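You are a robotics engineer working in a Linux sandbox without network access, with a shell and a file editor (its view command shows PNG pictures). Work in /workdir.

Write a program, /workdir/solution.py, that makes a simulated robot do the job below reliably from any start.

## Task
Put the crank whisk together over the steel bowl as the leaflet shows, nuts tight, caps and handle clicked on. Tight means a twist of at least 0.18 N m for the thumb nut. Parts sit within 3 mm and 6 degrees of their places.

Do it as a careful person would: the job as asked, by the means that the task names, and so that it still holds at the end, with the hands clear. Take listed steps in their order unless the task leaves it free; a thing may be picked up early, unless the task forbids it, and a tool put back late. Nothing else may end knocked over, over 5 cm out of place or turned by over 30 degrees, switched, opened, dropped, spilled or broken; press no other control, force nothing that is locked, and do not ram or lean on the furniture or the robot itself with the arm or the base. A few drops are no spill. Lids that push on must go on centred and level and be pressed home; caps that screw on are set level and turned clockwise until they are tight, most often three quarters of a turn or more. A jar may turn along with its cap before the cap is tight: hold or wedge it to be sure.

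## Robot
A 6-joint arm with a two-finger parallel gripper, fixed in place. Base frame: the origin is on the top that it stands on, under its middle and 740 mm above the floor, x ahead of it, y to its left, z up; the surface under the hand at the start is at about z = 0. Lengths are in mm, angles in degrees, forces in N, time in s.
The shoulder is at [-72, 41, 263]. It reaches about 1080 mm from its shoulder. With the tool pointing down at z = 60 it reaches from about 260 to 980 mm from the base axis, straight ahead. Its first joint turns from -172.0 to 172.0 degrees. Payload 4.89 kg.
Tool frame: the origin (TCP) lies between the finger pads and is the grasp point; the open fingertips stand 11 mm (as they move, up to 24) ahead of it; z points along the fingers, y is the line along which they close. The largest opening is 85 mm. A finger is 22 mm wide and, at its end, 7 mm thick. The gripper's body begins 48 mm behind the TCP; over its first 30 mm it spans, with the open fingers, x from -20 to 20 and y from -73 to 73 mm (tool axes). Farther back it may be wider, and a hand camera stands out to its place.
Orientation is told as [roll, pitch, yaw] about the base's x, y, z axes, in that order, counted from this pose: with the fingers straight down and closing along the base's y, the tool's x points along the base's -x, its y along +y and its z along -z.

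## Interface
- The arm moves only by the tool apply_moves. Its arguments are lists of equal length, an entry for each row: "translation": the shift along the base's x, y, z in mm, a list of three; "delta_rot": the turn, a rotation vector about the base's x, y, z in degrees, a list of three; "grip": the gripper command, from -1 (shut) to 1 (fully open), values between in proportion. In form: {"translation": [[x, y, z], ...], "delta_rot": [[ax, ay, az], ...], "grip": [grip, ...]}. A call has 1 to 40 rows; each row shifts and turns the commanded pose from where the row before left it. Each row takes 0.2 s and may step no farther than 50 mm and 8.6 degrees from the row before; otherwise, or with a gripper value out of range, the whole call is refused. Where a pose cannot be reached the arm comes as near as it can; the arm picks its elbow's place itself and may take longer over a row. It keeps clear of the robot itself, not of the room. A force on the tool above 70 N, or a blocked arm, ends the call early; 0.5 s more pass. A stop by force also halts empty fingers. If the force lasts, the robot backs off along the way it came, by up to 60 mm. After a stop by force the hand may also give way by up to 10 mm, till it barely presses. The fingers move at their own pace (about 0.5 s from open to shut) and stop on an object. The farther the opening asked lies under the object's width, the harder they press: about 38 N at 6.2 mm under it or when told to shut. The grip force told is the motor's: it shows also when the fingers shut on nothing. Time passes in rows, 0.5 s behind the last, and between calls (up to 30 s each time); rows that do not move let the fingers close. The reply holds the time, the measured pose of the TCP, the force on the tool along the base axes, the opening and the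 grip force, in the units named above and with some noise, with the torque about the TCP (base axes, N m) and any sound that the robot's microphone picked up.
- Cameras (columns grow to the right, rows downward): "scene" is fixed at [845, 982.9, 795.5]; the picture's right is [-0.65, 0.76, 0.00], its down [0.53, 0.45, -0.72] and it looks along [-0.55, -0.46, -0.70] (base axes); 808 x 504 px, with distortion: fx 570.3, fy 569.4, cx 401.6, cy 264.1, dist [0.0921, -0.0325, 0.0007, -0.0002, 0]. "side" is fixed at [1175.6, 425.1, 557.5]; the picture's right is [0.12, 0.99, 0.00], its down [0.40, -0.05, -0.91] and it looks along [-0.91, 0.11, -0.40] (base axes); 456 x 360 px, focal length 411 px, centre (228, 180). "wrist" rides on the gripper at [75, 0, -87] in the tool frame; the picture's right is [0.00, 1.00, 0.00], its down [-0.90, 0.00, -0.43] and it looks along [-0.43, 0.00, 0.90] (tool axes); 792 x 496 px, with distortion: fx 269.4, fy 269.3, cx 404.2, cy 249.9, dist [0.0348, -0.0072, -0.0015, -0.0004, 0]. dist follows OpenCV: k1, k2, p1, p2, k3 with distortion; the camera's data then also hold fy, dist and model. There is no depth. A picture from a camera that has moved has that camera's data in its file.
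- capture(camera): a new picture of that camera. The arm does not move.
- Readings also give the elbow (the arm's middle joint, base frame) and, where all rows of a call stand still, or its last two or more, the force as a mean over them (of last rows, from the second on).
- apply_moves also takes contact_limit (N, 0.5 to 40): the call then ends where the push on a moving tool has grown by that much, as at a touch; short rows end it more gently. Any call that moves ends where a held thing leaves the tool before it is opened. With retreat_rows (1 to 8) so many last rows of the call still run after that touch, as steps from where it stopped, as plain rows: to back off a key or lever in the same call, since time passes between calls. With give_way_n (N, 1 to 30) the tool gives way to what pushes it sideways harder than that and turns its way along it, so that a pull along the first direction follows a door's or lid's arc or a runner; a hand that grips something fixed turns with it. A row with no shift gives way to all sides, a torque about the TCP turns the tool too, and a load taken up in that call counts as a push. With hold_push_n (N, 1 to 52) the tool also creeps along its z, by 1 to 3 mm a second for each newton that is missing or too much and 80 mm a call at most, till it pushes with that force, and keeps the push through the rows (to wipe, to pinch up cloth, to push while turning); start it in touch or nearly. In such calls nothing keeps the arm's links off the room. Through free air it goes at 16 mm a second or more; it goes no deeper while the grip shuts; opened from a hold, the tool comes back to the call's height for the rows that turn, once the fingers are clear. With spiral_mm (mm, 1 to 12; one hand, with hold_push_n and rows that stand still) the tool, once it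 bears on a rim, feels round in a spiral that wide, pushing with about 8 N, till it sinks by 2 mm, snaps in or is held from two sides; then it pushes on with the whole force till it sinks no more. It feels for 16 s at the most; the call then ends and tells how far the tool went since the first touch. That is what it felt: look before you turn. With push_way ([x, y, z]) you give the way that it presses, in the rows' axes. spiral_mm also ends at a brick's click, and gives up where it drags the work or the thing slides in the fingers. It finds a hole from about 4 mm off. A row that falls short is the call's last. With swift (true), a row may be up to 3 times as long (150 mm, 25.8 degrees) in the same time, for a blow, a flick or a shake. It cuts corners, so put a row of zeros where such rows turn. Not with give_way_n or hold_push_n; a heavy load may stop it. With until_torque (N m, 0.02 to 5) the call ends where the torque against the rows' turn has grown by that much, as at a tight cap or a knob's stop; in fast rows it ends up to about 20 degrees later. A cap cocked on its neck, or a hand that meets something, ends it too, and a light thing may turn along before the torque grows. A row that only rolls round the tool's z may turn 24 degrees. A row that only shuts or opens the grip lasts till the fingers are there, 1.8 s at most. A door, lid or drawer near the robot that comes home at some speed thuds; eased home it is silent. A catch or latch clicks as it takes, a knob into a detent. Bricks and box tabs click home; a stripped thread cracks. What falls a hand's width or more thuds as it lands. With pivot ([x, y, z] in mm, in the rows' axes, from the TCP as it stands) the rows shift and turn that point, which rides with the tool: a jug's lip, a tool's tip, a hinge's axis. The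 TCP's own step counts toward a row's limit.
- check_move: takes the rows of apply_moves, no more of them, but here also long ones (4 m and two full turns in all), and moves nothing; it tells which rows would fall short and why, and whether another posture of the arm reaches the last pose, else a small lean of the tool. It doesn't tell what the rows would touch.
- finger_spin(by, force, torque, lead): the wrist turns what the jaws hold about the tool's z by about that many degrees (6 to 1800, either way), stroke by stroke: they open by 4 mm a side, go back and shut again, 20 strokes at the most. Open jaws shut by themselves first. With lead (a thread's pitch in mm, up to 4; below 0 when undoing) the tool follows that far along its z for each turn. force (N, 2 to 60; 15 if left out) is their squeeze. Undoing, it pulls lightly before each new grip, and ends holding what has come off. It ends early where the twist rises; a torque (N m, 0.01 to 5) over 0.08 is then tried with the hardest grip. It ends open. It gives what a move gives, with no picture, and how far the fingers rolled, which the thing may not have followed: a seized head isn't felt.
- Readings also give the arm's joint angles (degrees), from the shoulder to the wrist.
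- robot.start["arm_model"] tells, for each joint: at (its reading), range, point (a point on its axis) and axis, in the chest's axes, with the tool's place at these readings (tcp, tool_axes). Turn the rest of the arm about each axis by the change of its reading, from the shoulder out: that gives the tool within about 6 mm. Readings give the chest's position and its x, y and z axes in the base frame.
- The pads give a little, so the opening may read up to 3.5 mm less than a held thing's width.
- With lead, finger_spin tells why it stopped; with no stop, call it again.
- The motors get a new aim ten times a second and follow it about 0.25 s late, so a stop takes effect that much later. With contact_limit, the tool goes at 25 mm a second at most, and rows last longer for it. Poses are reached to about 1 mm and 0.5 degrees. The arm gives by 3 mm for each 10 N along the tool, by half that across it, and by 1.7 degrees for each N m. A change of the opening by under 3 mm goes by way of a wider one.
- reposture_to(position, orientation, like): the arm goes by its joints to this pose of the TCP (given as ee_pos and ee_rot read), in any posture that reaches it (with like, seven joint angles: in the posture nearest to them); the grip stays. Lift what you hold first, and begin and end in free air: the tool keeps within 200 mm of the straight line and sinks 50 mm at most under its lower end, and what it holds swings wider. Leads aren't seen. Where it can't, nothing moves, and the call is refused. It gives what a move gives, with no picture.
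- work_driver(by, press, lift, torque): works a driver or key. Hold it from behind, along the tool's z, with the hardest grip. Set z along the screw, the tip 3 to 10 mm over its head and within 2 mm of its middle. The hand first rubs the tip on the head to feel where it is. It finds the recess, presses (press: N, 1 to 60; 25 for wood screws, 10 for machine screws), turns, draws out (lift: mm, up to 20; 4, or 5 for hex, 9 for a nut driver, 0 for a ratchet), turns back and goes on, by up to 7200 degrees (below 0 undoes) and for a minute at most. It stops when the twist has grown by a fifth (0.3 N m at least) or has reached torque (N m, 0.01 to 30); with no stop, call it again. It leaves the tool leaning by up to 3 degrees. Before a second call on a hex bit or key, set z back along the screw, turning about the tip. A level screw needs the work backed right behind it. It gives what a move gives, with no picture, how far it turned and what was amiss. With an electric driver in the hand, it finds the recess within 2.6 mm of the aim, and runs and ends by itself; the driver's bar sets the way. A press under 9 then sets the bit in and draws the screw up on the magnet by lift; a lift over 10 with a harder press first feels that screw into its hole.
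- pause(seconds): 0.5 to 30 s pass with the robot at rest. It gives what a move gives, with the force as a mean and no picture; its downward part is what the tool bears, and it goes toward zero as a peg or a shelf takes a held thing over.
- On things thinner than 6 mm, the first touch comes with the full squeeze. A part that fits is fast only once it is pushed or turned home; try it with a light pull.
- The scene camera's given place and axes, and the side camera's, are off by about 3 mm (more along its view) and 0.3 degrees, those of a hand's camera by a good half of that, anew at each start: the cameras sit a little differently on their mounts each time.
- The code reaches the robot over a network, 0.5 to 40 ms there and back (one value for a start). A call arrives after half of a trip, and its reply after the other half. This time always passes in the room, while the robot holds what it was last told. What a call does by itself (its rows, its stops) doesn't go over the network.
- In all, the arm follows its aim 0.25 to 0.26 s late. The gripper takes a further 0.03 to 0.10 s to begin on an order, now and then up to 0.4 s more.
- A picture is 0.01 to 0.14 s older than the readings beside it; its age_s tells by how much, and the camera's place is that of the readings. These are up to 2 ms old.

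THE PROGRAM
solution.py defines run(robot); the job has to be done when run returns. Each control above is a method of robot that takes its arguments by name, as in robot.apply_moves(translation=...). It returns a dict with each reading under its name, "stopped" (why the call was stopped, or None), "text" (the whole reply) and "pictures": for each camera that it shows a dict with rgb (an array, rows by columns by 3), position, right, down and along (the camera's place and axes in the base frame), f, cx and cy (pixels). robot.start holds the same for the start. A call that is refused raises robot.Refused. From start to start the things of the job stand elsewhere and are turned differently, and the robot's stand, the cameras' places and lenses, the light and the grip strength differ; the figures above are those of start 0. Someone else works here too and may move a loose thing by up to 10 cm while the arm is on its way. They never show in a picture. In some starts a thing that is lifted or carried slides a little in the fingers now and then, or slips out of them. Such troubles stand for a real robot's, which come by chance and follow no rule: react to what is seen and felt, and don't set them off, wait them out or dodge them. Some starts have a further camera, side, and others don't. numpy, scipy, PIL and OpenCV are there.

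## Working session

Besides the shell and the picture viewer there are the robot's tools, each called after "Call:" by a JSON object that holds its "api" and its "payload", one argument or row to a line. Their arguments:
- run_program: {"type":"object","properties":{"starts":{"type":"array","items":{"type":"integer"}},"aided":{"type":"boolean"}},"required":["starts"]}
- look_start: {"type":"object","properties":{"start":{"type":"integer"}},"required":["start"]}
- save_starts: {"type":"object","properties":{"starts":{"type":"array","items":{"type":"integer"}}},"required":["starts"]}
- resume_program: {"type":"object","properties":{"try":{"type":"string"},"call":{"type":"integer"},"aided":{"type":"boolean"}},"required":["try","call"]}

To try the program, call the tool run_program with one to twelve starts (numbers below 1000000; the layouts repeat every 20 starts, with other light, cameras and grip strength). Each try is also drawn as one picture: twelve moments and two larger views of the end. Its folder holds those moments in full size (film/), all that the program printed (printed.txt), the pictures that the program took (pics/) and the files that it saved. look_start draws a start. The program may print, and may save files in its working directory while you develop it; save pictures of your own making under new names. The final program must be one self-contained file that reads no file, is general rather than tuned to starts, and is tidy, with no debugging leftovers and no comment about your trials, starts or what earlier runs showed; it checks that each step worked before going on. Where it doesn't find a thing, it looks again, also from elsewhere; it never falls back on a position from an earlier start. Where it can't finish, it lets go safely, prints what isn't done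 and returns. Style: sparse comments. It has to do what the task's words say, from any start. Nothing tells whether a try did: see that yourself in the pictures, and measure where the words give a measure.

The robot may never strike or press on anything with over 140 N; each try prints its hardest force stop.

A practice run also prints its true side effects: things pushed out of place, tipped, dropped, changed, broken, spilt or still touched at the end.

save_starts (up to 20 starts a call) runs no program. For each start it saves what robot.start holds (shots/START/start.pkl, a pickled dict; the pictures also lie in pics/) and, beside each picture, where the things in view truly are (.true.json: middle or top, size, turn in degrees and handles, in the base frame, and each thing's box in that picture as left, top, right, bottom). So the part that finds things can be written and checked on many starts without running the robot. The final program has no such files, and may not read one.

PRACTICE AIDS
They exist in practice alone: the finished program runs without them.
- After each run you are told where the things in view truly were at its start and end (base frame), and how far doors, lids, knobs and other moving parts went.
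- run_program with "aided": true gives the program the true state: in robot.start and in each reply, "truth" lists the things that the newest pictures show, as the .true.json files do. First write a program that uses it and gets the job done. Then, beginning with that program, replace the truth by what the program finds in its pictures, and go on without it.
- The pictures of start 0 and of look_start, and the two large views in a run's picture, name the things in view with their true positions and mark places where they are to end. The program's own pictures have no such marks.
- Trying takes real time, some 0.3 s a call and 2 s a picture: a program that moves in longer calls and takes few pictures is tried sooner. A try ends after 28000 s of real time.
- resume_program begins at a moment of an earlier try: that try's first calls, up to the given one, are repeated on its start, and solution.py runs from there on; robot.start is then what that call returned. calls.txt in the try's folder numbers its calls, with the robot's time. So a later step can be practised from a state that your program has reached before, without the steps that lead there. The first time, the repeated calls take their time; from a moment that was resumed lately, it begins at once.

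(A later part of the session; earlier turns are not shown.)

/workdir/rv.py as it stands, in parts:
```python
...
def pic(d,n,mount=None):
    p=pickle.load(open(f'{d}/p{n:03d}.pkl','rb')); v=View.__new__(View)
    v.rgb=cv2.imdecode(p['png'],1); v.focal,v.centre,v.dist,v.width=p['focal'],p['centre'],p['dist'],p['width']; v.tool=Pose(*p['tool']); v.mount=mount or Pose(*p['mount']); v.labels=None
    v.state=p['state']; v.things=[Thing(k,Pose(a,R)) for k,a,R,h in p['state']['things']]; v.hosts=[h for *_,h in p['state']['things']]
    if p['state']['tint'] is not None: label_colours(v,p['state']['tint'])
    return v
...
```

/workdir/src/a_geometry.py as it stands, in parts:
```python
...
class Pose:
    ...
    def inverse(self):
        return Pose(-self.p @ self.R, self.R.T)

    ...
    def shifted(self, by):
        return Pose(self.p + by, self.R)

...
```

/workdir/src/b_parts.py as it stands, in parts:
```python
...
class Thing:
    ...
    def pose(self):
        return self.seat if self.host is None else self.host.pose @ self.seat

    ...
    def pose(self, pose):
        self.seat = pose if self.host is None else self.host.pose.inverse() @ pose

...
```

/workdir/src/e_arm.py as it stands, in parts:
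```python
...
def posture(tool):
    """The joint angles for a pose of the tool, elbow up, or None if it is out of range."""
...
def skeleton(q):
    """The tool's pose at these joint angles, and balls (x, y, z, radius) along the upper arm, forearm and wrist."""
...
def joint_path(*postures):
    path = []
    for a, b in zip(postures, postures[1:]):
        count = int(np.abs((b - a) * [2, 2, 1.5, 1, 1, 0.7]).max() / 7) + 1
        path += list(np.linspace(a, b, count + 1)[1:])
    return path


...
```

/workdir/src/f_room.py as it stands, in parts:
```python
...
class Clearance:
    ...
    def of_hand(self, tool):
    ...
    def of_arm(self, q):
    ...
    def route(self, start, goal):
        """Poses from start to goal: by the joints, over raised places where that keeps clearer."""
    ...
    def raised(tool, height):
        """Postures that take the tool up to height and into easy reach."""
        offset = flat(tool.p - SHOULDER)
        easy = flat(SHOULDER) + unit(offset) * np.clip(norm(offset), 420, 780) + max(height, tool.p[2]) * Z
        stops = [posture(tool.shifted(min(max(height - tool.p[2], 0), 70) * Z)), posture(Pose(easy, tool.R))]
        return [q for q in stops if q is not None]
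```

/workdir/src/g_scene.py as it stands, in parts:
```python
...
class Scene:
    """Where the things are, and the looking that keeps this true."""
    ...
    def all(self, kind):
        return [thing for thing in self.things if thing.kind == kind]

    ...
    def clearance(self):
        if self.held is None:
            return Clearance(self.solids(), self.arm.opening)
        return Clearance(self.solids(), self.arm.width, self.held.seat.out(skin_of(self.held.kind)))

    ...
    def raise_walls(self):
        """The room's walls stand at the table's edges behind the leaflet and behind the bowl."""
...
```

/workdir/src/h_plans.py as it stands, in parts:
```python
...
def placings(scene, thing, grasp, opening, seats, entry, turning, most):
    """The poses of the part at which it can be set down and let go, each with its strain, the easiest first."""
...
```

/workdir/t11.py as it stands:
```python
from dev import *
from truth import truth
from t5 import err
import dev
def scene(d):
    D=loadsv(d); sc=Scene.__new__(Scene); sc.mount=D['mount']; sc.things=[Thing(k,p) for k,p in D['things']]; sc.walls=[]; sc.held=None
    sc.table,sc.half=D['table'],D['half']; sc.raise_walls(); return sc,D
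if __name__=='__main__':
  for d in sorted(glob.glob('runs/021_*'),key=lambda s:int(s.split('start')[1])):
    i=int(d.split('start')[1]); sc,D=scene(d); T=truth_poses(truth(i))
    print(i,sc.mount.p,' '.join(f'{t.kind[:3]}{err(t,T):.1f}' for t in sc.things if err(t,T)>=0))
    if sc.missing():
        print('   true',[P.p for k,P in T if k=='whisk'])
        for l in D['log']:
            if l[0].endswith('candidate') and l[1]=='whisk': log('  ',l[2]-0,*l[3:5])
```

```bash
cd /workdir && cat src/i_job.py src/z_debug.py build.py rv.py dev.py
```

```text
# ---------------------------------------------------------------- the job

# How far over its seat a part first meets its host, the push that seats it, and the way it must still be screwed down.
Joint = collections.namedtuple("Joint", "entry force thread clicks", defaults=(0.0, False))
JOINTS = {"ring": Joint(5, 6), "bowl": Joint(12, 6), "spacer": Joint(65, 8), "bridge": Joint(25, 8), "nut": Joint(13, 6, thread=8),
          "whisk": Joint(99, 6), "gear": Joint(28, 6), "cap": Joint(10, 6, clicks=True), "funnel": Joint(28, 6), "crank": Joint(57, 8),
          "handle": Joint(18, 6, clicks=True), "blue cap": Joint(12, 6, clicks=True)}
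TURNING = {"nut": 90.0, "gear": 35.0}
NUT_TORQUE, NUT_PITCH = 0.28, 1.25


class Job:
    def __init__(self, robot):
        self.robot, self.arm = robot, Arm(robot)
        self.scene = Scene(robot, self.arm)
        self.grip, self.safe, self.barred = None, None, []

    def assemble(self):
        self.scene.survey()
        stand = self.scene.all("stand")[0]
        self.install("ring", stand, Pose(18 * Z))
        self.install("bowl", stand, Pose(18 * Z))
        for side in (-1, 1):
            self.install("spacer", stand, Pose([side * POST, 0, 93]))
        bridge = self.install("bridge", stand, upright(133 * Z, 0 if stand.pose.into(SHOULDER)[1] < 0 else 180))
        for side in (-1, 1):
            self.install("nut", stand, Pose([side * POST, 0, 145]))
        whisks = [self.install("whisk", bridge, Pose([side * SPINDLE, 0, 12])) for side in (-1, 1)]
        for whisk in whisks:
            self.install("gear", whisk, Pose(4 * Z))
        for whisk in whisks:
            self.install("cap", whisk, Pose(22 * Z))
        self.install("funnel", bridge, Pose([0, TAB, -16]))
        crank = self.install("crank", bridge, Pose(16 * Z))
        self.install("handle", crank, Pose([CRANK_ARM, 0, 45]))
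        self.install("blue cap", bridge, Pose(61 * Z))

    def install(self, kind, host, seat):
        self.barred = []
        for attempt in range(7):
            log("==", kind, attempt, self.arm.reply["time_s"], time.process_time())  #D
            try:
                thing = self.fetch(kind, host.pose @ seat)
                self.build_in(thing, host, seat)
                return thing
            except Trouble as trouble:
                log("TROUBLE", str(trouble))  #D
                reason = trouble
                self.recover()
        raise Trouble(f"the {kind} could not be built in: {reason}")

    # ------------------------------------------------------------ taking and setting down

    def plan_to_build(self, kind, goal, without=()):
        grips = [grip for grip in grips_of(kind) if grip.cost < MAKESHIFT and (kind != "nut" or grip.tool.axis[2] < -0.999)]
        return cheapest(choose(self.scene, thing, grips, [goal], JOINTS[kind].entry, TURNING.get(kind, 0), self.barred, without)
                        for thing in self.scene.loose(kind))

    def plan_to_move(self, things, without=()):
        return cheapest(choose(self.scene, thing, grips_of(thing.kind), free_spots(self.scene, thing), 0, 0, self.barred, without)
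                        for thing in things)

    def plan_to_clear(self, things):
        """A way to move the nearest loose part that makes it harder to get at one of these things."""
        def distance(other):
            return min(norm(flat(other.pose.p - thing.pose.p)) for thing in things)

        near = sorted((other for other in self.scene.things if other.host is None and other.kind in JOINTS and 0 < distance(other) < 190),
                      key=distance)
        free = self.plan_to_move(things, near)
        if free is None:
            return None
        tool = free.thing.pose @ free.spin @ free.grip.tool
        way = passing(tool, [free.back]) + passing(tool, free.lift) + [tool]
        hand = np.vstack([pose.out(points) for pose in way for points in (*hand_skin(round(free.grip.opening)),
                                                                          free.grip.tool.into(skin_of(free.thing.kind)))])
        plans = (self.plan_to_move([other]) for other in sorted(near, key=lambda other: Obstacles(other.solids).gap(hand))[:2])
        return next(filter(None, plans), None)

    def fetch(self, kind, goal):
        """Takes a loose part in a way that suits its seat; first makes room or moves it if there is no such way."""
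        for attempt in range(6):
            plan = self.plan_to_build(kind, goal)
            if plan:
                self.pick(plan)
                return plan.thing
            things = self.scene.loose(kind)
            plan = self.plan_to_move(things) or self.plan_to_clear(things)
            if plan is None:
                break
            self.pick(plan)
            self.set_down()
        raise Trouble("no way to take it")

    def confirm(self, thing):
        """Makes sure that a thing is where it is taken to be, and that nothing new stands by it."""
        scene = self.scene
        view, before = scene.picture(), thing.pose
        matched = scene.refine(thing, [view], 5, doubt=4)
        share = likeness(thing, [view], scene.cover(thing))
        log("  confirm", thing.pose.p, thing.pose.p - before.p, share or -1.0, matched)  #D
        if share is not None and (share < 0.5 or matched < 0.25):
            scene.seek(thing)
            raise Trouble("it is not where it was")

    def pick(self, plan):
        arm, thing, self.grip = self.arm, plan.thing, plan.grip
        log("  plan", angle_between(plan.grip.tool.axis, -Z), plan.grip.opening, plan.cost, plan.lift)  #D
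        arm.opening = plan.grip.opening
        tool = thing.pose @ plan.spin @ plan.grip.tool
        if not (self.scene.travel(tool.shifted(plan.back)) and arm.reaches([tool])):
            self.barred.append(tool)
            raise Trouble("no way there")
        self.confirm(thing)
        tool = thing.pose @ plan.spin @ plan.grip.tool
        self.safe = tool.shifted(plan.back)
        arm.settle(self.safe, 1.5)
        if not arm.feel(tool.shifted(0.03 * plan.back), 12):
            self.barred.append(tool)
            raise Trouble("the hand met something")
        arm.settle(tool, 0.7)
        arm.grip(0)
        log("  width", arm.width, plan.grip.width)  #D
        if abs(arm.width - plan.grip.width + 0.5) > (4 if plan.grip.cost < MAKESHIFT else 9) or arm.width < 0.6:
            arm.grip(plan.grip.opening)
            raise Trouble("the grasp missed")
        hold = (plan.spin @ plan.grip.tool).inverse().shifted(arm.tool.into(tool.p) * (X + Z))
        thing.host, thing.seat, self.scene.held = arm, hold, thing
        self.safe = tool.shifted(plan.lift[-1])
        for shift in plan.lift:
            if not arm.feel(tool.shifted(shift), 15):
                raise Trouble("it is caught")
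        self.safe = None
        self.regard(self.scene.picture())

    def regard(self, view):
        """Measures how the held part sits between the fingers."""
        thing, (x, y, z) = self.scene.held, self.arm.tool.R.T
        ways = np.r_[slides(x, y, z), swings(*{"whisk": thing.pose.R.T[:2], "bowl": (X, Y), "bridge": (Z, y), "crank": (Z, y)}.get(thing.kind, [y]))]
        pose, matched = fit(thing.shape, thing.pose, [view], ways, search=3, creases=True, doubt=3)
        log("  in hand", (pose.p - thing.pose.p) @ self.arm.tool.R, turn_vector(pose.R @ thing.pose.R.T) @ self.arm.tool.R, matched)  #D
        if matched > 0.3:
            thing.pose = pose

    def carry(self, seats, entry):
        """Takes the held part over the handiest of the seats; returns its pose there."""
        thing = self.scene.held
        for strain, pose in placings(self.scene, thing, thing.seat.inverse(), self.grip.width + 10, seats, entry, TURNING.get(thing.kind, 0), 8):
            tool = pose @ thing.seat.inverse()
            if self.scene.travel(tool.shifted((entry + 35) * Z)):
                self.safe = self.arm.aim
                return pose
        raise Trouble("no way to its place")

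    def release(self, host):
        arm, thing = self.arm, self.scene.held
        pose = thing.pose
        thing.host, self.scene.held = host, None
        thing.pose = pose
        arm.grip(self.grip.width + 10)
        self.withdraw(thing)

    def withdraw(self, thing):
        arm = self.arm
        self.safe = arm.aim.shifted(easiest_way_in(Clearance(self.scene.solids(thing), arm.opening), arm.aim, thing)[1])
        arm.follow([self.safe], 12)
        self.safe = None

    def set_down(self):
        arm, thing = self.arm, self.scene.held
        pose = self.carry(free_spots(self.scene, thing), 0)
        self.regard(self.scene.picture())
        arm.follow([pose.shifted(8 * Z) @ thing.seat.inverse()], 8)
        arm.press(4, 8)
        arm.ease()
        self.release(None)
        self.confirm(thing)

    def recover(self):
        arm, scene = self.arm, self.scene
        if self.safe is not None:
            arm.follow([self.safe], 8)
            self.safe = None
        if scene.held is not None:
            self.set_down()

    # ------------------------------------------------------------ building in

    def locate(self, host, view):
        before = host.pose
        pose, matched = fit(host.shape, before, [view], SLIDE if host.kind == "whisk" else SLIDE_TURN, self.scene.cover(host), 3, doubt=1.5)
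        log("  host", pose.p - before.p, pose.yaw - before.yaw, matched)  #D
        if matched > 0.3:
            host.pose = pose

    def build_in(self, thing, host, seat):
        arm, joint = self.arm, JOINTS[thing.kind]
        seat = host.pose.inverse() @ self.carry([host.pose @ seat], joint.entry)
        for attempt in range(3):
            view = self.scene.picture()
            self.regard(view)
            self.locate(host, view)
            goal = host.pose @ seat
            tool = goal @ thing.seat.inverse()
            arm.follow([tool.shifted((joint.entry + 8) * Z)], 10)
            arm.settle(tool.shifted((joint.entry + 4) * Z))
            if self.lower(thing, goal, joint):
                break
            arm.follow([arm.aim.shifted((self.safe.p[2] - arm.aim.p[2]) * Z), self.safe], 8)
        else:
            raise Trouble("it does not go in")
        arm.ease()
        if joint.thread:
            self.tighten(thing, goal)
        else:
            self.release(host)
        thing.host, thing.seat = host, seat
        self.check(thing)

    def lower(self, thing, goal, joint):
        """Lets the held part down to its seat by feel."""
        arm = self.arm

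        def height():
            log("   at", thing.pose.p - goal.p, np.array(arm.reply["force"]))  #D
            return thing.pose.p[2] - goal.p[2] - joint.thread

        if joint.entry > 70:
            arm.press(joint.force, 12)
        arm.press(joint.force, int(min(joint.entry, 70) / 3) + 5)
        for attempt in range(4):
            left = height()
            if left < 1.5:
                break
            if thing.kind == "gear" and 14 < left < 21:
                axis, start = Pose(thing.pose.p), arm.aim
                angles = [*np.arange(2, 33, 2.0), *np.arange(30, -1, -10.0)]
                arm.send([axis @ upright(ZERO, (-1) ** attempt * angle) @ axis.inverse() @ start for angle in angles],
                         hold_push_n=joint.force, push_way=[0, 0, -1])
            else:
                arm.press(joint.force, spiral_mm=3)
        if joint.clicks:
            for force in (12, 20, 30):
                arm.press(force, 6)
                height()
        return height() < 1.5

    def tighten(self, thing, goal):
        arm = self.arm
        for attempt in range(5):
            arm.heard = ""
            arm.take(self.robot.finger_spin(by=1800, force=15, torque=NUT_TORQUE, lead=NUT_PITCH))
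            if "rose to the torque" in arm.heard:
                break
        self.scene.held, arm.opening = None, arm.width
        thing.host, thing.seat = None, goal
        self.withdraw(thing)

    def check(self, thing):
        view = self.scene.picture()
        cover = self.scene.cover(thing)
        pose, matched = fit(thing.shape, thing.pose, [view], slides(Z, self.arm.tool.R[:, 1]), cover, 4, creases=True)
        log("  check", pose.p - thing.pose.p, matched, likeness(thing, [view], cover) or -1.0)  #D


def run(robot):
    job = Job(robot)
    try:
        job.assemble()
    except Trouble as trouble:
        print(f"Not done: {trouble}")
    finally:  #D
        dump(job.scene)  #D


import pickle, time  #D
DEBUG = {"n": 0, "calls": 0}  #D
#D
#D
def log(*items):  #D
    def text(x):  #D
        if isinstance(x, (float, np.floating)): return f"{x:.2f}"  #D
        if isinstance(x, np.ndarray): return "[" + " ".join(f"{v:.1f}" for v in x.ravel()) + "]"  #D
        if isinstance(x, (list, tuple)): return "(" + " ".join(map(text, x)) + ")"  #D
        return str(x)  #D
    with open("log.txt", "a") as f: print(*map(text, items), file=f)  #D
#D
#D
def note(reply):  #D
    DEBUG["calls"] += 1  #D
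    with open("replies.txt", "a") as f: print(DEBUG["calls"], reply["text"].replace("\n", " | "), file=f)  #D
    if reply["stopped"] or reply.get("sound") or reply.get("sounds"): log("   ! call", DEBUG["calls"], str(reply["stopped"])[:150], reply.get("sound") or reply.get("sounds") or "")  #D
#D
#D
def keep(view, scene):  #D
    DEBUG["n"] += 1  #D
    log(f"   pic {DEBUG['n']}")  #D
    pickle.dump(dict(tool=(view.tool.p, view.tool.R), width=view.width, mount=(view.mount.p, view.mount.R), focal=view.focal, centre=view.centre, dist=view.dist, png=cv2.imencode(".png", view.rgb)[1], state=state(scene)), open(f"p{DEBUG['n']:03d}.pkl", "wb"))  #D
#D
#D
def state(scene):  #D
    hosts = [None if t.host is None else -1 if t.host is scene.arm else scene.things.index(t.host) for t in scene.things]  #D
    return dict(things=[(t.kind, t.pose.p, t.pose.R, h) for t, h in zip(scene.things, hosts)], tint=scene.tint, half=scene.half, table=None if scene.table is None else (scene.table.p, scene.table.R))  #D
#D
#D
def dump(scene):  #D
    pickle.dump(state(scene), open("end.pkl", "wb"))  #D
import glob,sys
final=len(sys.argv)>1
text=''.join(open(f).read() for f in sorted(glob.glob('/workdir/src/*.py')) if not(final and 'z_debug' in f))
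if final: text=''.join(l for l in text.splitlines(True) if not l.rstrip().endswith('#D'))
compile(text,'solution.py','exec'); open('/workdir/solution.py','w').write(text); print(len(text.splitlines()),'lines')
from dev import *
import dev,json
dev.log=lambda *a:None
def pic(d,n,mount=None):
    p=pickle.load(open(f'{d}/p{n:03d}.pkl','rb')); v=View.__new__(View)
    v.rgb=cv2.imdecode(p['png'],1); v.focal,v.centre,v.dist,v.width=p['focal'],p['centre'],p['dist'],p['width']; v.tool=Pose(*p['tool']); v.mount=mount or Pose(*p['mount']); v.labels=None
    v.state=p['state']; v.things=[Thing(k,Pose(a,R)) for k,a,R,h in p['state']['things']]; v.hosts=[h for *_,h in p['state']['things']]
    if p['state']['tint'] is not None: label_colours(v,p['state']['tint'])
    return v
def draw(v,kinds=None,scale=1.0,crop=None):
    im=cv2.resize(v.rgb[...,::-1].copy(),None,fx=scale,fy=scale,interpolation=cv2.INTER_CUBIC if scale>1 else cv2.INTER_AREA)
    for t in v.things:
        if len(t.shape.edges) and (kinds is None or t.kind in kinds):
            for q in Trace(v,t.shape,t.pose,[s for o in v.things if o is not t for s in o.cover],1,True).pixel: cv2.circle(im,tuple(np.rint(((q+.5)*scale-.5)*8).astype(int).tolist()),5,(255,0,255),-1,cv2.LINE_AA,3)
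    if crop: im=im[int(crop[1]*scale):int(crop[3]*scale),int(crop[0]*scale):int(crop[2]*scale)]
    return im
def rundir(s): return sorted(glob.glob(f'/workdir/runs/{s}*' if '_' in s else f'/workdir/runs/*_start{s}'))[-1]
if __name__=='__main__':
    # rv.py start cols scale crop n n n
    d=rundir(sys.argv[1]); crop=None if sys.argv[4]=='-' else list(map(int,sys.argv[4].split(','))); ims=[]
    for n in sys.argv[5:]:
        im=draw(pic(d,int(n)),None,float(sys.argv[3]),crop).copy(); cv2.putText(im,n,(3,16),0,.6,(0,255,0),2); ims.append(im)
    sheet(ims,int(sys.argv[2]))
import glob,pickle,sys,os
for _f in sorted(glob.glob('/workdir/src/*.py')): exec(compile(open(_f).read(),_f,'exec'))
np.set_printoptions(precision=2,suppress=True,linewidth=170)
def nominal():
    s,c=np.sin(np.radians(25.46)),np.cos(np.radians(25.46))
    return Pose([75,0,-87],np.c_[[0,1,0],[-c,0,-s],[-s,0,c]])
def loadview(n,mount):
    p=pickle.load(open(n if n.endswith('.pkl') else n+'.pkl','rb'))
    return View(p,Pose(p['ee_pos'],Rotation.from_euler('xyz',p['ee_rot'],degrees=True).as_matrix()@DOWN),p.get('grip') or 85,mount)
def overlay(view,items,scale=3,pad=25,solids=(),creases=False,size=None):
    tr=[Trace(view,sh,pose,solids,3,creases) for sh,pose in items]
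    px=np.vstack([t.pixel for t in tr])
    if not len(px): px=view.project(items[0][1].p)[None]
    H,W=view.rgb.shape[:2]
    lo=np.clip(px.min(0)-pad,0,[W-9,H-9]).astype(int); hi=np.clip(px.max(0)+pad,lo+8,[W,H]).astype(int)
    if size: scale=min(size/(hi-lo).max(),8)
    im=cv2.resize(view.rgb[lo[1]:hi[1],lo[0]:hi[0],::-1].copy(),None,fx=scale,fy=scale,interpolation=cv2.INTER_CUBIC)
    for q in px: cv2.circle(im,tuple(np.rint(((q-lo+.5)*scale-.5)*8).astype(int).tolist()),8,(255,0,255),-1,cv2.LINE_AA,3)
    return im
def sheet(ims,cols,name='/workdir/v/a.png'):
    H=max(i.shape[0] for i in ims);W=max(i.shape[1] for i in ims)
    out=np.zeros((H*-(-len(ims)//cols),W*cols,3),np.uint8)
    for k,i in enumerate(ims): out[k//cols*H:k//cols*H+i.shape[0],k%cols*W:k%cols*W+i.shape[1]]=i
    cv2.imwrite(name,out)
def mount1():
    return Pose([74.05,0.19,-87.74],turn([0.03,-0.03,-0.15])@nominal().R)
def pview(view,o,u,v,w,h,s,st=10):
    o,u,v=map(lambda a:np.asarray(a,float),(o,u,v))
    A,B=np.meshgrid((np.arange(int(w*s))+.5)/s-w/2,h/2-(np.arange(int(h*s))+.5)/s)
    uv=view.project(o+A[...,None]*u+B[...,None]*v).astype(np.float32)
    im=cv2.remap(view.rgb,uv[...,0],uv[...,1],cv2.INTER_CUBIC)[...,::-1].copy()
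    import geo
    return geo.grid(im,w,h,s,st)
def tri(views,uvs):
    A=np.zeros((3,3)); b=np.zeros(3)
    for v,uv in zip(views,uvs):
        d=v.rays(np.array([uv],float))[0]; M=np.eye(3)-np.outer(d,d); A+=M; b+=M@v.camera.p
    return np.linalg.solve(A,b)
from truth import truth as _truth
KIND={'whisk stand':'stand','bowl ring':'ring','footed steel bowl':'bowl','gear bridge':'bridge','spacer':'spacer','wire whisk':'whisk','small gear':'gear','crank gear':'crank','sugar funnel':'funnel','thumb nut':'nut','spindle cap':'cap','axle cap':'blue cap','crank knob':'handle'}
def truth_poses(T):
    out=[]
    for t in T:
        k=KIND.get(t['name'],t['name']); c=np.array(t['centre'],float); P=upright([c[0],c[1],t['foot_top_z'][0]],t['yaw'])
        if k=='bridge': P=P.shifted(-27.5*P.R[:,1])
        if k=='crank': P=P.shifted(-14.5*P.R[:,0])
        if k=='whisk': P=upright(c)
        out.append((k,P))
    return out
def loadsv(d):
    D=pickle.load(open(d+'/sv.pkl','rb'))
    for k in 'VBK':
        out=[]
        for x in D[k]: v=View.__new__(View); v.__dict__.update(x); out.append(v)
        D[k]=out
    return D
```

```bash
cd /workdir && grep -v "candidate\|   pic" runs/022_start3/log.txt | cut -c1-200; ls runs/022_start3; cat truth.py
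```

```text
mount [74.1 -1.4 -86.6]
== ring 0 69.50 33.29
  plan 0.00 30 4.81 ([0.0 0.0 70.0])
  confirm [286.0 111.5 0.0] [0.0 -0.1 0.0] 1.00 0.54
  width 12.10 12
  in hand [0.7 0.5 -1.5] [0.0 -0.5 -0.0] 0.83
TROUBLE no way to its place
  in hand [-0.2 0.1 -0.5] [-0.0 -0.3 0.0] 0.80
  confirm [567.9 -524.3 2.6] [-0.1 -0.1 0.0] 1.00 0.96
== ring 1 134.20 44.05
  plan 0.00 30 4.04 ([0.0 0.0 70.0])
  confirm [566.7 -525.1 2.6] [-1.2 -0.8 0.0] 1.00 0.95
   ! call 41 stopped in row 1: the force on the tool passed its limit at 70 N (the readings are from after the stop); the commanded pose is now the measured one 
  width 0.10 12
TROUBLE the grasp missed
== ring 2 153.10 50.44
  plan 0.00 30 4.04 ([0.0 0.0 70.0])
  confirm [564.7 -524.1 2.6] [-2.0 0.9 0.0] 1.00 0.94
  width 12.00 12
  in hand [0.5 -0.5 1.6] [0.0 -0.2 -0.0] 0.88
  in hand [-0.0 -0.0 0.1] [0.0 -0.0 -0.0] 0.80
  host [-2.5 1.7 0.0] -0.14 0.95
   at [-0.3 -0.1 5.8] [1.5 -0.3 5.5]
   ! call 65 stopped in row 3: the held thing left the tool; the commanded pose is now the measured one 
   at [-0.3 -0.1 3.0] [-0.3 0.0 -0.3]
   at [-0.2 -2.5 3.2] [3.6 -0.3 5.7]
   at [-2.8 -2.4 2.8] [-0.2 -3.0 5.7]
   at [-4.1 -5.3 3.0] [2.2 -4.0 6.0]
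  in hand [-1.8 3.0 0.6] [0.0 -0.8 -0.0] 0.11
  host [-1.8 1.8 0.0] -0.02 0.94
   at [0.9 0.1 2.9] [-0.7 0.4 5.9]
   at [4.7 2.1 3.0] [-0.9 0.9 4.6]
   at [6.8 5.3 3.1] [-1.4 0.0 7.7]
   ! call 86 stopped in row 5: it sank and bears again, or is held from two sides; the commanded pose is now the measured one 
   at [8.8 8.8 -2.9] [-0.2 -0.5 0.9]
   at [8.8 8.8 -2.9] [-0.2 -0.5 0.9]
  check [-0.4 -0.5 7.2] 0.18 0.93
== bowl 0 301.80 60.46
  plan 12.00 38 1.22 ([0.0 0.0 70.0])
  confirm [345.2 377.9 0.0] [-3.5 6.5 0.0] 1.00 0.79
  width 4.30 2
  in hand [2.8 -2.1 -0.8] [1.0 0.7 -0.2] 0.55
  in hand [1.2 1.1 -1.5] [-0.6 0.0 0.0] 0.76
  host [0.1 2.9 0.0] 0.01 0.09
   at [0.1 -0.1 10.8] [1.4 1.6 2.7]
   ! call 111 stopped in row 5: it sank and bears again, or is held from two sides; the commanded pose is now the measured one 
   at [1.1 -12.6 7.3] [0.3 -0.8 0.0]
   at [1.4 -14.9 7.8] [0.7 1.9 4.9]
   at [2.2 -16.5 8.3] [-1.9 1.9 4.6]
   at [6.8 -18.0 8.2] [0.1 1.3 4.3]
  in hand [-0.2 -3.3 0.2] [0.3 0.2 -0.0] 0.34
  host [0.2 2.8 0.0] -0.14 0.12
   at [-0.0 -0.4 9.9] [-0.4 0.8 2.5]
   ! call 127 stopped in row 5: it sank and bears again, or is held from two sides; the commanded pose is now the measured one 
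   at [6.4 -8.8 5.4] [0.9 -0.9 -2.5]
   ! call 128 stopped in row 5: it sank and bears again, or is held from two sides; the commanded pose is now the measured one 
   at [6.8 -13.0 4.3] [-0.4 -1.3 -1.7]
   at [-0.2 -21.7 6.7] [0.6 0.6 3.7]
   at [-3.3 -24.5 7.5] [-0.5 -2.0 1.8]
  in hand [-1.5 0.8 -1.5] [-0.4 0.3 -0.1] 0.34
  host [3.9 -3.8 0.0] -0.12 0.51
   at [0.3 -0.5 8.2] [1.4 -1.0 2.8]
   at [1.2 -3.9 5.2] [-1.7 -1.8 1.8]
   at [10.3 -7.9 1.7] [3.8 3.8 2.6]
   ! call 138 stopped in row 5: it sank and bears again, or is held from two sides; the commanded pose is now the measured one 
   at [4.7 -6.4 4.1] [1.1 -1.5 -1.8]
   at [-1.5 -8.2 5.4] [2.6 -4.1 2.8]
TROUBLE it does not go in
  in hand [5.6 2.9 -0.9] [-0.2 1.8 -0.3] 0.64
  confirm [353.3 339.5 0.0] [-0.7 -1.6 0.0] 1.00 0.60
== bowl 1 566.90 64.89
  plan 12.00 38 1.18 ([0.0 0.0 70.0])
  confirm [353.2 339.8 0.0] [-0.1 0.3 0.0] 1.00 0.60
  width 3.20 2
  in hand [0.7 -1.5 -1.6] [-0.4 0.2 -0.0] 0.44
  in hand [0.4 -5.7 2.4] [0.5 -1.0 0.2] 0.61
  host [0.2 -0.2 0.0] -0.05 0.43
   at [-0.3 -0.1 11.6] [0.7 1.9 3.2]
   ! call 160 stopped in row 5: it sank and bears again, or is held from two sides; the commanded pose is now the measured one 
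   at [-0.8 -3.2 1.8] [0.4 -0.2 -3.4]
   at [0.6 -4.8 1.0] [0.7 -0.2 3.0]
   at [0.6 -4.8 1.0] [0.7 -0.2 3.0]
  check [1.3 3.0 1.3] 0.56 1.00
== spacer 0 620.30 66.82
  plan 0.00 40 2.27 ([0.0 0.0 70.0])
  confirm [628.6 -324.4 0.0] [0.3 -0.7 0.0] 1.00 0.97
  width 20.60 22
  in hand [0.2 -0.0 0.3] [-0.0 0.1 -0.0] 0.82
  in hand [0.0 0.0 0.0] [-0.0 0.1 -0.0] 0.73
  host [1.1 0.9 0.0] -0.12 0.60
   at [0.4 -0.5 -0.3] [-1.2 1.4 7.1]
   at [0.4 -0.5 -0.3] [-1.2 1.4 7.1]
  check [-0.1 -0.1 0.3] 0.83 1.00
== spacer 0 672.20 71.33
  plan 0.00 40 3.22 ([0.0 0.0 70.0])
  confirm [649.6 -178.1 0.0] [0.2 0.3 0.0] 1.00 0.92
  width 21.70 22
  in hand [-0.4 -0.0 0.2] [-0.0 -0.2 -0.0] 0.93
  in hand [0.1 0.0 -0.1] [-0.0 0.0 0.0] 0.70
  host [-1.2 -0.9 0.0] 0.07 0.79
   at [0.1 -0.5 2.4] [0.3 0.0 0.6]
   ! call 228 stopped in row 5: it sank and bears again, or is held from two sides; the commanded pose is now the measured one 
   at [-0.1 0.1 -0.2] [0.2 -0.8 -0.2]
   at [-0.1 0.1 -0.2] [0.2 -0.8 -0.2]
  check [0.1 0.1 -0.7] 0.68 1.00
== bridge 0 723.00 74.87
  plan 0.00 62 3.68 ([0.0 0.0 70.0])
  confirm [551.0 62.3 0.0] [-0.2 -0.3 0.0] 0.97 0.98
  width 41.30 41.50
  in hand [0.1 0.1 -0.3] [-0.0 0.0 0.3] 0.79
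  in hand [0.0 0.0 0.1] [-0.0 -0.1 -0.1] 0.77
  host [1.7 -0.7 0.0] 0.00 0.58
   at [-0.6 0.2 12.2] [-2.3 0.7 8.7]
   ! call 242 stopped in row 5: it sank and bears again, or is held from two sides; the commanded pose is now the measured one 
   at [-0.6 1.8 3.6] [-0.3 -0.3 -1.4]
   ! call 243 stopped in row 5: it sank and bears again, or is held from two sides; the commanded pose is now the measured one 
   at [-0.2 1.6 -1.4] [-0.5 -0.3 -1.8]
   at [-0.2 1.6 -1.4] [-0.5 -0.3 -1.8]
  check [-0.8 0.8 -0.5] 0.66 1.00
== nut 0 762.40 76.75
  plan 0.00 46 2.17 ([0.0 0.0 70.0])
  confirm [664.2 -410.2 0.0] [-0.0 -0.2 0.0] 1.00 0.82
  width 27.70 28
  in hand [-2.5 0.0 1.7] [0.0 -1.1 0.0] 0.83
  in hand [-0.4 0.1 0.6] [0.0 -0.1 -0.0] 0.88
  host [3.4 -0.5 0.0] -0.13 0.57
   at [0.3 -0.4 10.7] [-1.0 1.0 4.3]
   ! call 273 stopped in row 5: it sank and bears again, or is held from two sides; the commanded pose is now the measured one 
   at [-2.1 1.0 4.9] [1.0 -0.2 1.2]
   at [-2.1 1.0 4.9] [1.0 -0.2 1.2]
   ! call 277 the twist at the wrist rose to the torque asked for 
  check [0.3 0.9 -8.4] 0.84 1.00
== nut 0 961.00 79.93
  plan 0.00 46 2.69 ([0.0 0.0 70.0])
  confirm [336.5 -224.0 0.0] [0.2 -0.2 0.0] 1.00 0.85
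  width 28.70 28
  in hand [-1.8 0.1 1.5] [-0.0 -2.7 -0.0] 0.90
  in hand [-0.1 -0.0 4.7] [0.0 1.0 -0.0] 0.82
  host [1.1 -1.0 0.0] -0.19 0.43
   at [0.2 -0.4 11.0] [-1.5 1.4 7.1]
   at [2.4 -1.5 10.8] [0.1 2.1 4.0]
   at [4.6 -2.8 10.9] [1.0 0.5 3.8]
   ! call 296 stopped in row 5: it sank and bears again, or is held from two sides; the commanded pose is now the measured one 
   at [6.6 -3.6 5.7] [0.9 0.0 1.2]
   at [6.6 -3.6 5.7] [0.9 0.0 1.2]
   ! call 298 the grip shut on nothing 
   ! call 299 the jaws are shut, and hold nothing 
   ! call 300 the jaws are shut, and hold nothing 
   ! call 301 the jaws are shut, and hold nothing 
   ! call 302 the jaws are shut, and hold nothing 
  check [-0.4 4.7 3.7] 0.22 1.00
== whisk 0 1059.30 82.74
  plan 45.00 27 3.55 ([0.0 0.0 70.0])
  confirm [768.3 -455.1 24.6] [0.9 1.4 0.0] 1.00 0.72
  width 9.30 9
  in hand [-1.4 -0.1 1.2] [0.6 1.7 0.6] 0.86
  in hand [-0.6 0.0 0.8] [-1.6 3.7 -1.5] 0.66
  host [-5.0 2.3 0.0] 0.55 0.97
   at [0.8 -0.8 35.1] [0.3 -0.2 -0.8]
   at [0.8 0.1 -3.6] [-4.1 1.3 7.8]
   at [0.8 0.1 -3.6] [-4.1 1.3 7.8]
  check [0.6 -0.2 1.6] 0.60 -1.00
== whisk 0 1146.80 91.00
  plan 45.00 27 3.52 ([0.0 0.0 70.0])
  confirm [846.5 -336.3 25.3] [0.1 -0.5 0.0] 1.00 0.65
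  width 9.20 9
   ! call 360 stopped in row 18: the held thing left the tool; the commanded pose is now the measured one 
TROUBLE it is caught
  in hand [-3.7 0.7 0.8] [-0.1 0.1 -0.1] 0.11
  confirm [567.9 -432.2 21.0] [0.0 0.0 0.0] -1.00 0.22
  gone ()
calls.txt
end.pkl
film
film.png
log.txt
p001.pkl
p002.pkl
p003.pkl
p004.pkl
p005.pkl
p006.pkl
p007.pkl
p008.pkl
p009.pkl
p010.pkl
p011.pkl
p012.pkl
p013.pkl
p014.pkl
p015.pkl
p016.pkl
p017.pkl
p018.pkl
p019.pkl
p020.pkl
p021.pkl
p022.pkl
p023.pkl
p024.pkl
p025.pkl
p026.pkl
p027.pkl
p028.pkl
p029.pkl
p030.pkl
p031.pkl
p032.pkl
p033.pkl
p034.pkl
p035.pkl
p036.pkl
p037.pkl
p038.pkl
p039.pkl
p040.pkl
p041.pkl
p042.pkl
p043.pkl
p044.pkl
p045.pkl
p046.pkl
p047.pkl
p048.pkl
p049.pkl
p050.pkl
p051.pkl
p052.pkl
p053.pkl
p054.pkl
p055.pkl
p056.pkl
p057.pkl
p058.pkl
p059.pkl
p060.pkl
p061.pkl
p062.pkl
p063.pkl
p064.pkl
p065.pkl
p066.pkl
p067.pkl
pics
printed.txt
replies.txt
solution.py
import json,glob
def truth(i):
    out=[]
    for f in sorted(glob.glob(f'/workdir/shots/{i}/pics/*.true.json')):
        for t in json.load(open(f))['things']:
            if not any(o['name']==t['name'] and o['centre']==t['centre'] for o in out): out.append(t)
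    return out
```

```bash
cd /workdir && sed -n '20,24p' runs/022_start3/replies.txt | cut -c1-900; grep -n "left the tool" runs/022_start3/replies.txt | cut -c1-900
```

```text
20 time_s: 102.6 | ee_pos: [327.4, 141.2, 94.1] | ee_rot: [-0.3, -0.3, -54.5] | force: [0.1, 0.5, -0.3] | ft_torque: [-0.01, 0.0, -0.01] | grip_width: 30.2 | gripper_force: 0.1 | joint angles: [1.9, -0.1, 0.0, 153.8, 153.7, 90.4, 56.4] | elbow: [57.8, 8.4, 686.9] | joints allow a turn about the tool's z of: [120.0, -230.0] | chest position: [0.0, 0.1, 263.0] | chest axes: [[1.0, 0.0, 0.0], [0.0, 1.0, 0.0], [0.0, 0.0, 1.0]]
21 time_s: 103.3 | ee_pos: [328.0, 139.3, 94.0] | ee_rot: [-0.1, 0.2, -54.5] | force: [-0.8, 0.4, 1.3] | ft_torque: [0.01, 0.0, 0.01] | grip_width: 30.2 | gripper_force: 0.0 | joint angles: [1.0, -0.3, 0.0, 154.1, 153.6, 89.9, 55.6] | elbow: [56.4, 6.0, 688.2] | joints allow a turn about the tool's z of: [120.0, -230.0] | chest position: [0.0, 0.1, 263.0] | chest axes: [[1.0, 0.0, 0.0], [0.0, 1.0, 0.0], [0.0, 0.0, 1.0]]
22 time_s: 104.0 | ee_pos: [327.5, 140.4, 94.8] | ee_rot: [-0.1, 0.2, -54.5] | force: [-1.2, -0.3, -0.5] | ft_torque: [0.01, 0.0, -0.04] | grip_width: 30.2 | gripper_force: 0.0 | joint angles: [1.3, -0.5, 0.0, 154.0, 153.3, 89.9, 55.8] | elbow: [57.2, 5.6, 687.5] | joints allow a turn about the tool's z of: [120.0, -230.0] | chest position: [0.0, 0.1, 263.0] | chest axes: [[1.0, 0.0, 0.0], [0.0, 1.0, 0.0], [0.0, 0.0, 1.0]]
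23 time_s: 107.8 | ee_pos: [328.5, 139.9, 31.4] | ee_rot: [-0.1, 0.2, -54.5] | force: [0.6, -0.7, -0.7] | ft_torque: [-0.01, 0.0, 0.0] | grip_width: 30.2 | gripper_force: 0.1 | joint angles: [1.2, 19.3, 0.0, 156.0, 175.1, 89.9, 55.7] | elbow: [201.3, 13.9, 663.4] | joints allow a turn about the tool's z of: [120.0, -230.0] | chest position: [0.0, 0.1, 263.0] | chest axes: [[1.0, 0.0, 0.0], [0.0, 1.0, 0.0], [0.0, 0.0, 1.0]]
24 time_s: 108.5 | ee_pos: [326.8, 139.9, 30.1] | ee_rot: [0.4, -0.1, -54.5] | force: [-0.3, -0.5, -0.7] | ft_torque: [0.0, 0.01, 0.02] | grip_width: 30.2 | gripper_force: 0.1 | joint angles: [1.1, 19.8, 0.0, 156.7, 176.8, 89.8, 55.6] | elbow: [204.1, 8.8, 665.3] | joints allow a turn about the tool's z of: [120.0, -230.0] | chest position: [0.0, 0.1, 263.0] | chest axes: [[1.0, 0.0, 0.0], [0.0, 1.0, 0.0], [0.0, 0.0, 1.0]]
65:65 time_s: 194.1 | ee_pos: [439.4, -120.5, 52.9] | ee_rot: [-0.1, 0.3, -35.0] | force: [-0.3, 0.0, -0.3] | mean force: [0.27, -0.32, 3.8] | ft_torque: [-0.02, 0.02, 0.01] | grip_width: 0.0 | gripper_force: 35.6 | joint angles: [-37.2, 19.5, 0.0, 140.5, 159.7, 90.1, -2.2] | elbow: [176.6, -78.2, 666.0] | joints allow a turn about the tool's z of: [170.0, -170.0] | the tool went since the first touch: [0.0, 0.0, -2.6] | chest position: [0.0, 0.1, 263.0] | chest axes: [[1.0, 0.0, 0.0], [0.0, 1.0, 0.0], [0.0, 0.0, 1.0]] | stops so far: 1, the hardest at 70 N | stopped in row 3: the held thing left the tool; the commanded pose is now the measured one
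360:360 time_s: 1174.0 | ee_pos: [820.1, -350.0, 99.3] | ee_rot: [-1.9, -39.5, 32.2] | force: [-0.1, 0.0, -0.4] | ft_torque: [-0.05, -0.01, 0.03] | grip_width: 0.0 | gripper_force: 35.2 | joint angles: [-44.4, 54.1, 0.0, 75.3, 142.4, 52.3, -71.5] | elbow: [312.7, -236.4, 510.8] | joints allow a turn about the tool's z of: [240.0, -100.0] | chest position: [0.0, 0.1, 263.0] | chest axes: [[1.0, 0.0, 0.0], [0.0, 1.0, 0.0], [0.0, 0.0, 1.0]] | stops so far: 1, the hardest at 70 N | stopped in row 18: the held thing left the tool; the commanded pose is now the measured one
```

```bash
cd /workdir && ls -l --time-style=full-iso runs/022_start3/{solution.py,p001.pkl,p030.pkl,p067.pkl,end.pkl,film.png} ; head -c 900 shots/3/pics/000_scene.true.json; echo; cat t17.py t16.py; grep -n "pic 1[5-9]\|pic 2[0-2]\|plan\|TROUBLE" runs/022_start3/log.txt | head -20
```

```text
-rw-r--r-- 1 agent agent    3654 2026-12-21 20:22:45.927950170 +0000 runs/022_start3/end.pkl
-rw-r--r-- 1 agent agent 1756278 1970-01-01 00:00:00.000000000 +0000 runs/022_start3/film.png
-rw-r--r-- 1 agent agent  494220 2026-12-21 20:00:46.944266443 +0000 runs/022_start3/p001.pkl
-rw-r--r-- 1 agent agent  509803 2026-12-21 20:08:05.686836302 +0000 runs/022_start3/p030.pkl
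-rw-r--r-- 1 agent agent  457791 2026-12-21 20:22:38.233608543 +0000 runs/022_start3/p067.pkl
-rw-r--r-- 1 agent agent   83266 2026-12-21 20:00:38.552751332 +0000 runs/022_start3/solution.py
{"time_s": 0.0, "things": [{"name": "whisk stand", "centre": [470.0, -81.0, 79.0], "size": [310.0, 140.0, 158.0], "yaw": -45.0, "tilt": 0, "foot_top_z": [0.0, 158.0], "box": [309, 151, 471, 321]}, {"name": "bowl ring", "centre": [286.0, 112.0, 6.0], "size": [112.0, 112.0, 11.0], "yaw": -33.0, "tilt": 0, "foot_top_z": [0.0, 11.0], "box": [284, 169, 339, 205]}, {"name": "footed steel bowl", "centre": [344.0, 379.0, 52.0], "size": [199.0, 199.0, 103.0], "yaw": -55.0, "tilt": 0, "foot_top_z": [0.0, 103.0], "box": [319, 65, 410, 135]}, {"name": "gear bridge", "centre": [571.0, 82.0, 37.0], "size": [294.0, 113.0, 73.0], "yaw": -46.0, "tilt": 0, "foot_top_z": [0.0, 73.0], "box": [384, 171, 502, 260]}, {"name": "spacer", "centre": [649.0, -178.0, 20.0], "size": [22.0, 22.0, 40.0], "yaw": -143.0, "tilt": 0, "foot_top_z": [0.0, 40.0], "box": [475, 283, 491, 310]}, {"name": "wire whisk", "centre": 
from t11 import *
from t9 import fake
dev.log=lambda *a:None
def load(i):
    if i==0 and not os.path.exists('/tmp/th0.pkl'):
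        sc,D=fake('runs/020_start0'); sc.identify(Search(D['V']+D['B']+D['K'],sc.table,sc.half,sc.things)); pickle.dump([(t.kind,t.pose) for t in sc.things],open('/tmp/th0.pkl','wb')); return sc
    sc,D=scene(f'runs/021_start{i}' if i else 'runs/020_start0'); sc.things=[Thing(k,p) for k,p in pickle.load(open(f'/tmp/th{i}.pkl','rb'))]; return sc
if __name__=='__main__':
  for i,kind,w,floor,far in ((0,'gear',27,2.5,1),(1,'gear',27,2.5,1),(12,'gear',27,2.5,1),(11,'nut',28,4.5,0)):
    sc=load(i); t=sorted(sc.all(kind),key=lambda t:norm(flat(t.pose.p-SHOULDER)))[-far]
    print(i,kind,norm(flat(t.pose.p-SHOULDER)).round())
    for nofun in (0,1):
      C=Clearance(sc.solids(t,*(sc.all('funnel') if nofun else [])),w+10)
      for roll in (0,5,-5,10,-10,16,-16):
        row=[]
        for lean in (0,5,-5,10,-10,15,-15,22,-22,30,-30,45,-45):
            g=pinch(w,floor,lean)[1].tool; c=Pose(5*Z); g=(c@Pose(ZERO,turn(roll*X))@c.inverse()@g).shifted(abs(np.sin(np.radians(roll)))*w/2*Z); best=-99
            for yaw in range(0,360,6):
                T=t.pose@upright(ZERO,yaw)@g; q=posture(T)
                if q is not None: best=max(best,min(C.of_hand(T),C.of_arm(q)))
            row.append(f'{best:4.0f}')
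        print('  ',nofun,f'{roll:3d}',*row)
from t17 import *
import time
def walk(sc):
    stand=sc.all('stand')[0]; out=[]; J=Job.__new__(Job); J.scene=sc; J.barred=[]
    def step(kind,host,seat):
        t0=time.process_time(); goal=host.pose@seat; pl=J.plan_to_build(kind,goal); tag=''
        if pl is None: tag='STAGE'; pl=J.plan_to_move(sc.loose(kind))
        while pl is None:
            c=J.plan_to_clear(sc.loose(kind))
            if c is None: break
            out.append(f'clear-{c.thing.kind}/{c.cost:.0f}'); c.thing.pose=free_spots(sc,c.thing)[0]
            pl=J.plan_to_build(kind,goal); tag=''
            if pl is None: tag='STAGE'; pl=J.plan_to_move(sc.loose(kind))
        t=pl.thing if pl else sc.loose(kind)[0]
        if not pl or pl.cost>4 or tag: out.append(f'{kind[:3]}:{tag}'+(f'{angle_between(pl.grip.tool.axis,-Z):.0f}w{pl.grip.width:.0f}/{pl.cost:.0f}'+('*' if len(pl.lift)>1 else '') if pl else 'NONE!!!')+f'({time.process_time()-t0:.0f}s)')
        t.host=host; t.seat=seat; return t
    step("ring", stand, Pose(18 * Z)); step("bowl", stand, Pose(18 * Z))
    for side in (-1, 1): step("spacer", stand, Pose([side * POST, 0, 93]))
    bridge = step("bridge", stand, upright(133 * Z, 0 if stand.pose.into(SHOULDER)[1] < 0 else 180))
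    for side in (-1, 1): step("nut", stand, Pose([side * POST, 0, 145]))
    whisks = [step("whisk", bridge, Pose([side * SPINDLE, 0, 12])) for side in (-1, 1)]
    for whisk in whisks: step("gear", whisk, Pose(4 * Z))
    for whisk in whisks: step("cap", whisk, Pose(22 * Z))
    step("funnel", bridge, Pose([0, TAB, -16])); crank = step("crank", bridge, Pose(16 * Z))
    step("handle", crank, Pose([CRANK_ARM, 0, 45])); step("blue cap", bridge, Pose(61 * Z))
    return ' '.join(out)
if __name__=='__main__':
  for i in map(int,sys.argv[1:]):
    sc=load(i); t0=time.process_time()
    print(i,walk(sc),round(time.process_time()-t0),flush=True)
24:   pic 15
25:   pic 16
43:  plan 0.00 30 4.81 ([0.0 0.0 70.0])
44:   pic 17
47:   pic 18
49:TROUBLE no way to its place
50:   pic 19
52:   pic 20
55:  plan 0.00 30 4.04 ([0.0 0.0 70.0])
56:   pic 21
60:TROUBLE the grasp missed
62:  plan 0.00 30 4.04 ([0.0 0.0 70.0])
63:   pic 22
89:  plan 12.00 38 1.22 ([0.0 0.0 70.0])
123:TROUBLE it does not go in
129:  plan 12.00 38 1.18 ([0.0 0.0 70.0])
146:  plan 0.00 40 2.27 ([0.0 0.0 70.0])
160:  plan 0.00 40 3.22 ([0.0 0.0 70.0])
176:  plan 0.00 62 3.68 ([0.0 0.0 70.0])
194:  plan 0.00 46 2.17 ([0.0 0.0 70.0])
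```

```bash
cd /workdir && for d in runs/021_start* runs/018_start*; do echo $d $(stat -c %y $d/solution.py | cut -c12-19) $(ls -t $d/*.pkl | head -1 | xargs stat -c %y | cut -c12-19) $(tail -1 $d/calls.txt | cut -c1-60); done; nproc; free -g | head -2; df -h /workdir | tail -1; du -sh runs; sed -n '1,5p;100,112p' runs/022_start3/calls.txt | cut -c1-150
```

```text
runs/021_start1 19:09:40 19:11:59 51 79.5 s capture
runs/021_start10 19:10:40 19:13:22 60 103.2 s capture
runs/021_start11 19:10:15 19:12:47 51 84.0 s capture
runs/021_start12 19:10:43 19:12:56 51 83.2 s capture
runs/021_start13 19:09:39 19:11:39 51 69.7 s capture
runs/021_start2 19:09:40 19:12:11 51 84.7 s capture
runs/021_start3 19:09:40 19:11:56 51 71.4 s capture
runs/021_start4 19:10:16 19:12:45 51 79.0 s capture
runs/021_start6 19:10:15 19:12:53 51 95.3 s capture
runs/021_start7 19:10:18 19:12:44 51 83.3 s capture
runs/018_start0 18:28:25 18:28:50 13 15.1 s capture
runs/018_start1 18:30:21 18:30:40 13 16.0 s capture
runs/018_start2 18:28:40 18:29:03 13 17.2 s capture
runs/018_start3 18:29:14 18:29:33 13 17.3 s capture
runs/018_start4 18:29:22 18:29:49 13 16.9 s capture
runs/018_start5 18:29:22 18:29:52 13 17.1 s capture
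runs/018_start6 18:29:53 18:30:18 13 18.1 s capture
runs/018_start7 18:29:25 18:29:56 13 17.7 s capture
runs/018_start8 18:28:38 18:29:04 13 16.3 s capture
runs/018_start9 18:28:37 18:29:05 13 17.0 s capture
2
               total        used        free      shared  buff/cache   available
Mem:               3           0           3           0           0           3
/dev/vda        252G  2.5G   79G   4% /
1.1G	runs
1 2.0 s apply_moves
2 2.1 s check_move
3 6.8 s apply_moves
4 6.9 s capture
5 7.0 s check_move
100 168.4 s apply_moves
101 169.1 s apply_moves
102 169.8 s apply_moves
103 170.6 s apply_moves
104 174.3 s apply_moves
105 175.0 s apply_moves
106 176.0 s apply_moves
107 180.1 s apply_moves
108 180.2 s capture
109 181.1 s check_move
110 188.3 s apply_moves
111 188.3 s capture
112 190.3 s apply_moves
```

```bash
cd /workdir && cat > sc.py <<'EOF'
from rv import *
class FakeArm:
    def __init__(s,tool,w): s.tool=s.pose=s.aim=tool; s.width=s.opening=w
    def reaches(s,p): return True
    def follow(s,p,*a,**k): s.tool=s.pose=s.aim=p[-1]
def scene_at(d,n):
    v=pic(d,n); sc=Scene.__new__(Scene); sc.arm=FakeArm(v.tool,v.width); sc.mount=v.mount; sc.lens=pic(d,n); st=v.state
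    sc.things=v.things; sc.tint=st['tint']; sc.half=st['half']; sc.table=Pose(*st['table']); sc.held=None
    poses=[t.pose for t in v.things]
    for t,h,p in zip(v.things,v.hosts,poses):
        if h is not None:
            t.host=sc.arm if h<0 else v.things[h]; t.seat=(v.tool if h<0 else poses[h]).inverse()@p
            if h<0: sc.held=t
    sc.raise_walls(); return sc,v
EOF
cat > t20.py <<'EOF'
from sc import *
sc,v=scene_at('runs/022_start3',18); t=sc.held; goal=sc.all('stand')[0].pose@Pose(18*Z)
print(t.seat.p, t.pose.p, posture(v.tool))
P=placings(sc,t,t.seat.inverse(),22,[goal],5,0,8); print(len(P))
C=sc.clearance()
for s,p in P:
    tool=(p@t.seat.inverse()).shifted(40*Z); print(round(s,2),posture(tool),C.of_hand(tool),C.of_arm(posture(tool)),C.route(v.tool,tool) is not None)
print(C.of_hand(v.tool),C.of_arm(posture(v.tool)))
for q in joint_path(posture(v.tool),*C.raised(v.tool,270)): print(q,C.of_hand(skeleton(q)[0]),C.of_arm(q))
EOF
python3 t20.py; sed -n '25,34p' runs/022_start3/calls.txt | cut -c1-150
```

```text
[ -0.37 -50.    30.2 ] [286.01 110.82  70.79] [  1.21  -2.27 153.75 151.28  89.89  55.71]
8
7.38 [-23.26  17.58 131.98 149.56  90.    21.71] 33.0 32.0 True
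7.39 [-23.77  18.19 130.97 149.16  90.    31.2 ] 33.0 32.0 True
7.4 [-22.93  16.88 133.12 150.    90.    12.05] 23.757938385009766 32.0 True
7.4 [-24.44  18.69 130.13 148.82  90.    40.54] 33.0 32.0 True
7.45 [-23.67  13.55 138.41 151.96  90.   -28.69] 26.850299835205078 32.0 True
7.47 [-22.79  16.11 134.37 150.48  90.     2.19] 17.329530715942383 32.0 True
7.69 [-23.15  14.42 137.05 151.47  90.   -18.17] 14.241703033447266 32.0 True
8.56 [-22.86  15.28 135.7  150.98  90.    -7.88] 11.787030220031738 32.0 True
36.0 32.0
[  1.21  -5.3  152.61 147.11  89.89  55.71] 36.0 32.0
[  1.21  -8.33 151.47 142.95  89.89  55.71] 36.0 32.0
[  1.21 -11.36 150.33 138.78  89.89  55.71] 36.0 32.0
[  1.21 -14.38 149.19 134.61  89.89  55.71] 36.0 32.0
[  1.21 -17.41 148.05 130.44  89.89  55.71] 36.0 32.0
[  2.51 -15.71 143.92 128.02  89.89  57.01] 36.0 32.0
[  3.82 -14.02 139.8  125.59  89.88  58.32] 36.0 32.0
[  5.12 -12.32 135.68 123.17  89.88  59.62] 36.0 32.0
[  6.43 -10.62 131.55 120.75  89.87  60.92] 36.0 32.0
[  7.73  -8.93 127.43 118.32  89.87  62.23] 36.0 32.0
[  9.04  -7.23 123.31 115.9   89.87  63.53] 36.0 32.0
25 39.3 s check_move
26 41.8 s apply_moves
27 41.8 s capture
28 42.2 s check_move
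29 45.5 s apply_moves
30 45.5 s capture
31 45.8 s check_move
32 48.1 s apply_moves
33 48.2 s capture
34 48.5 s check_move
```

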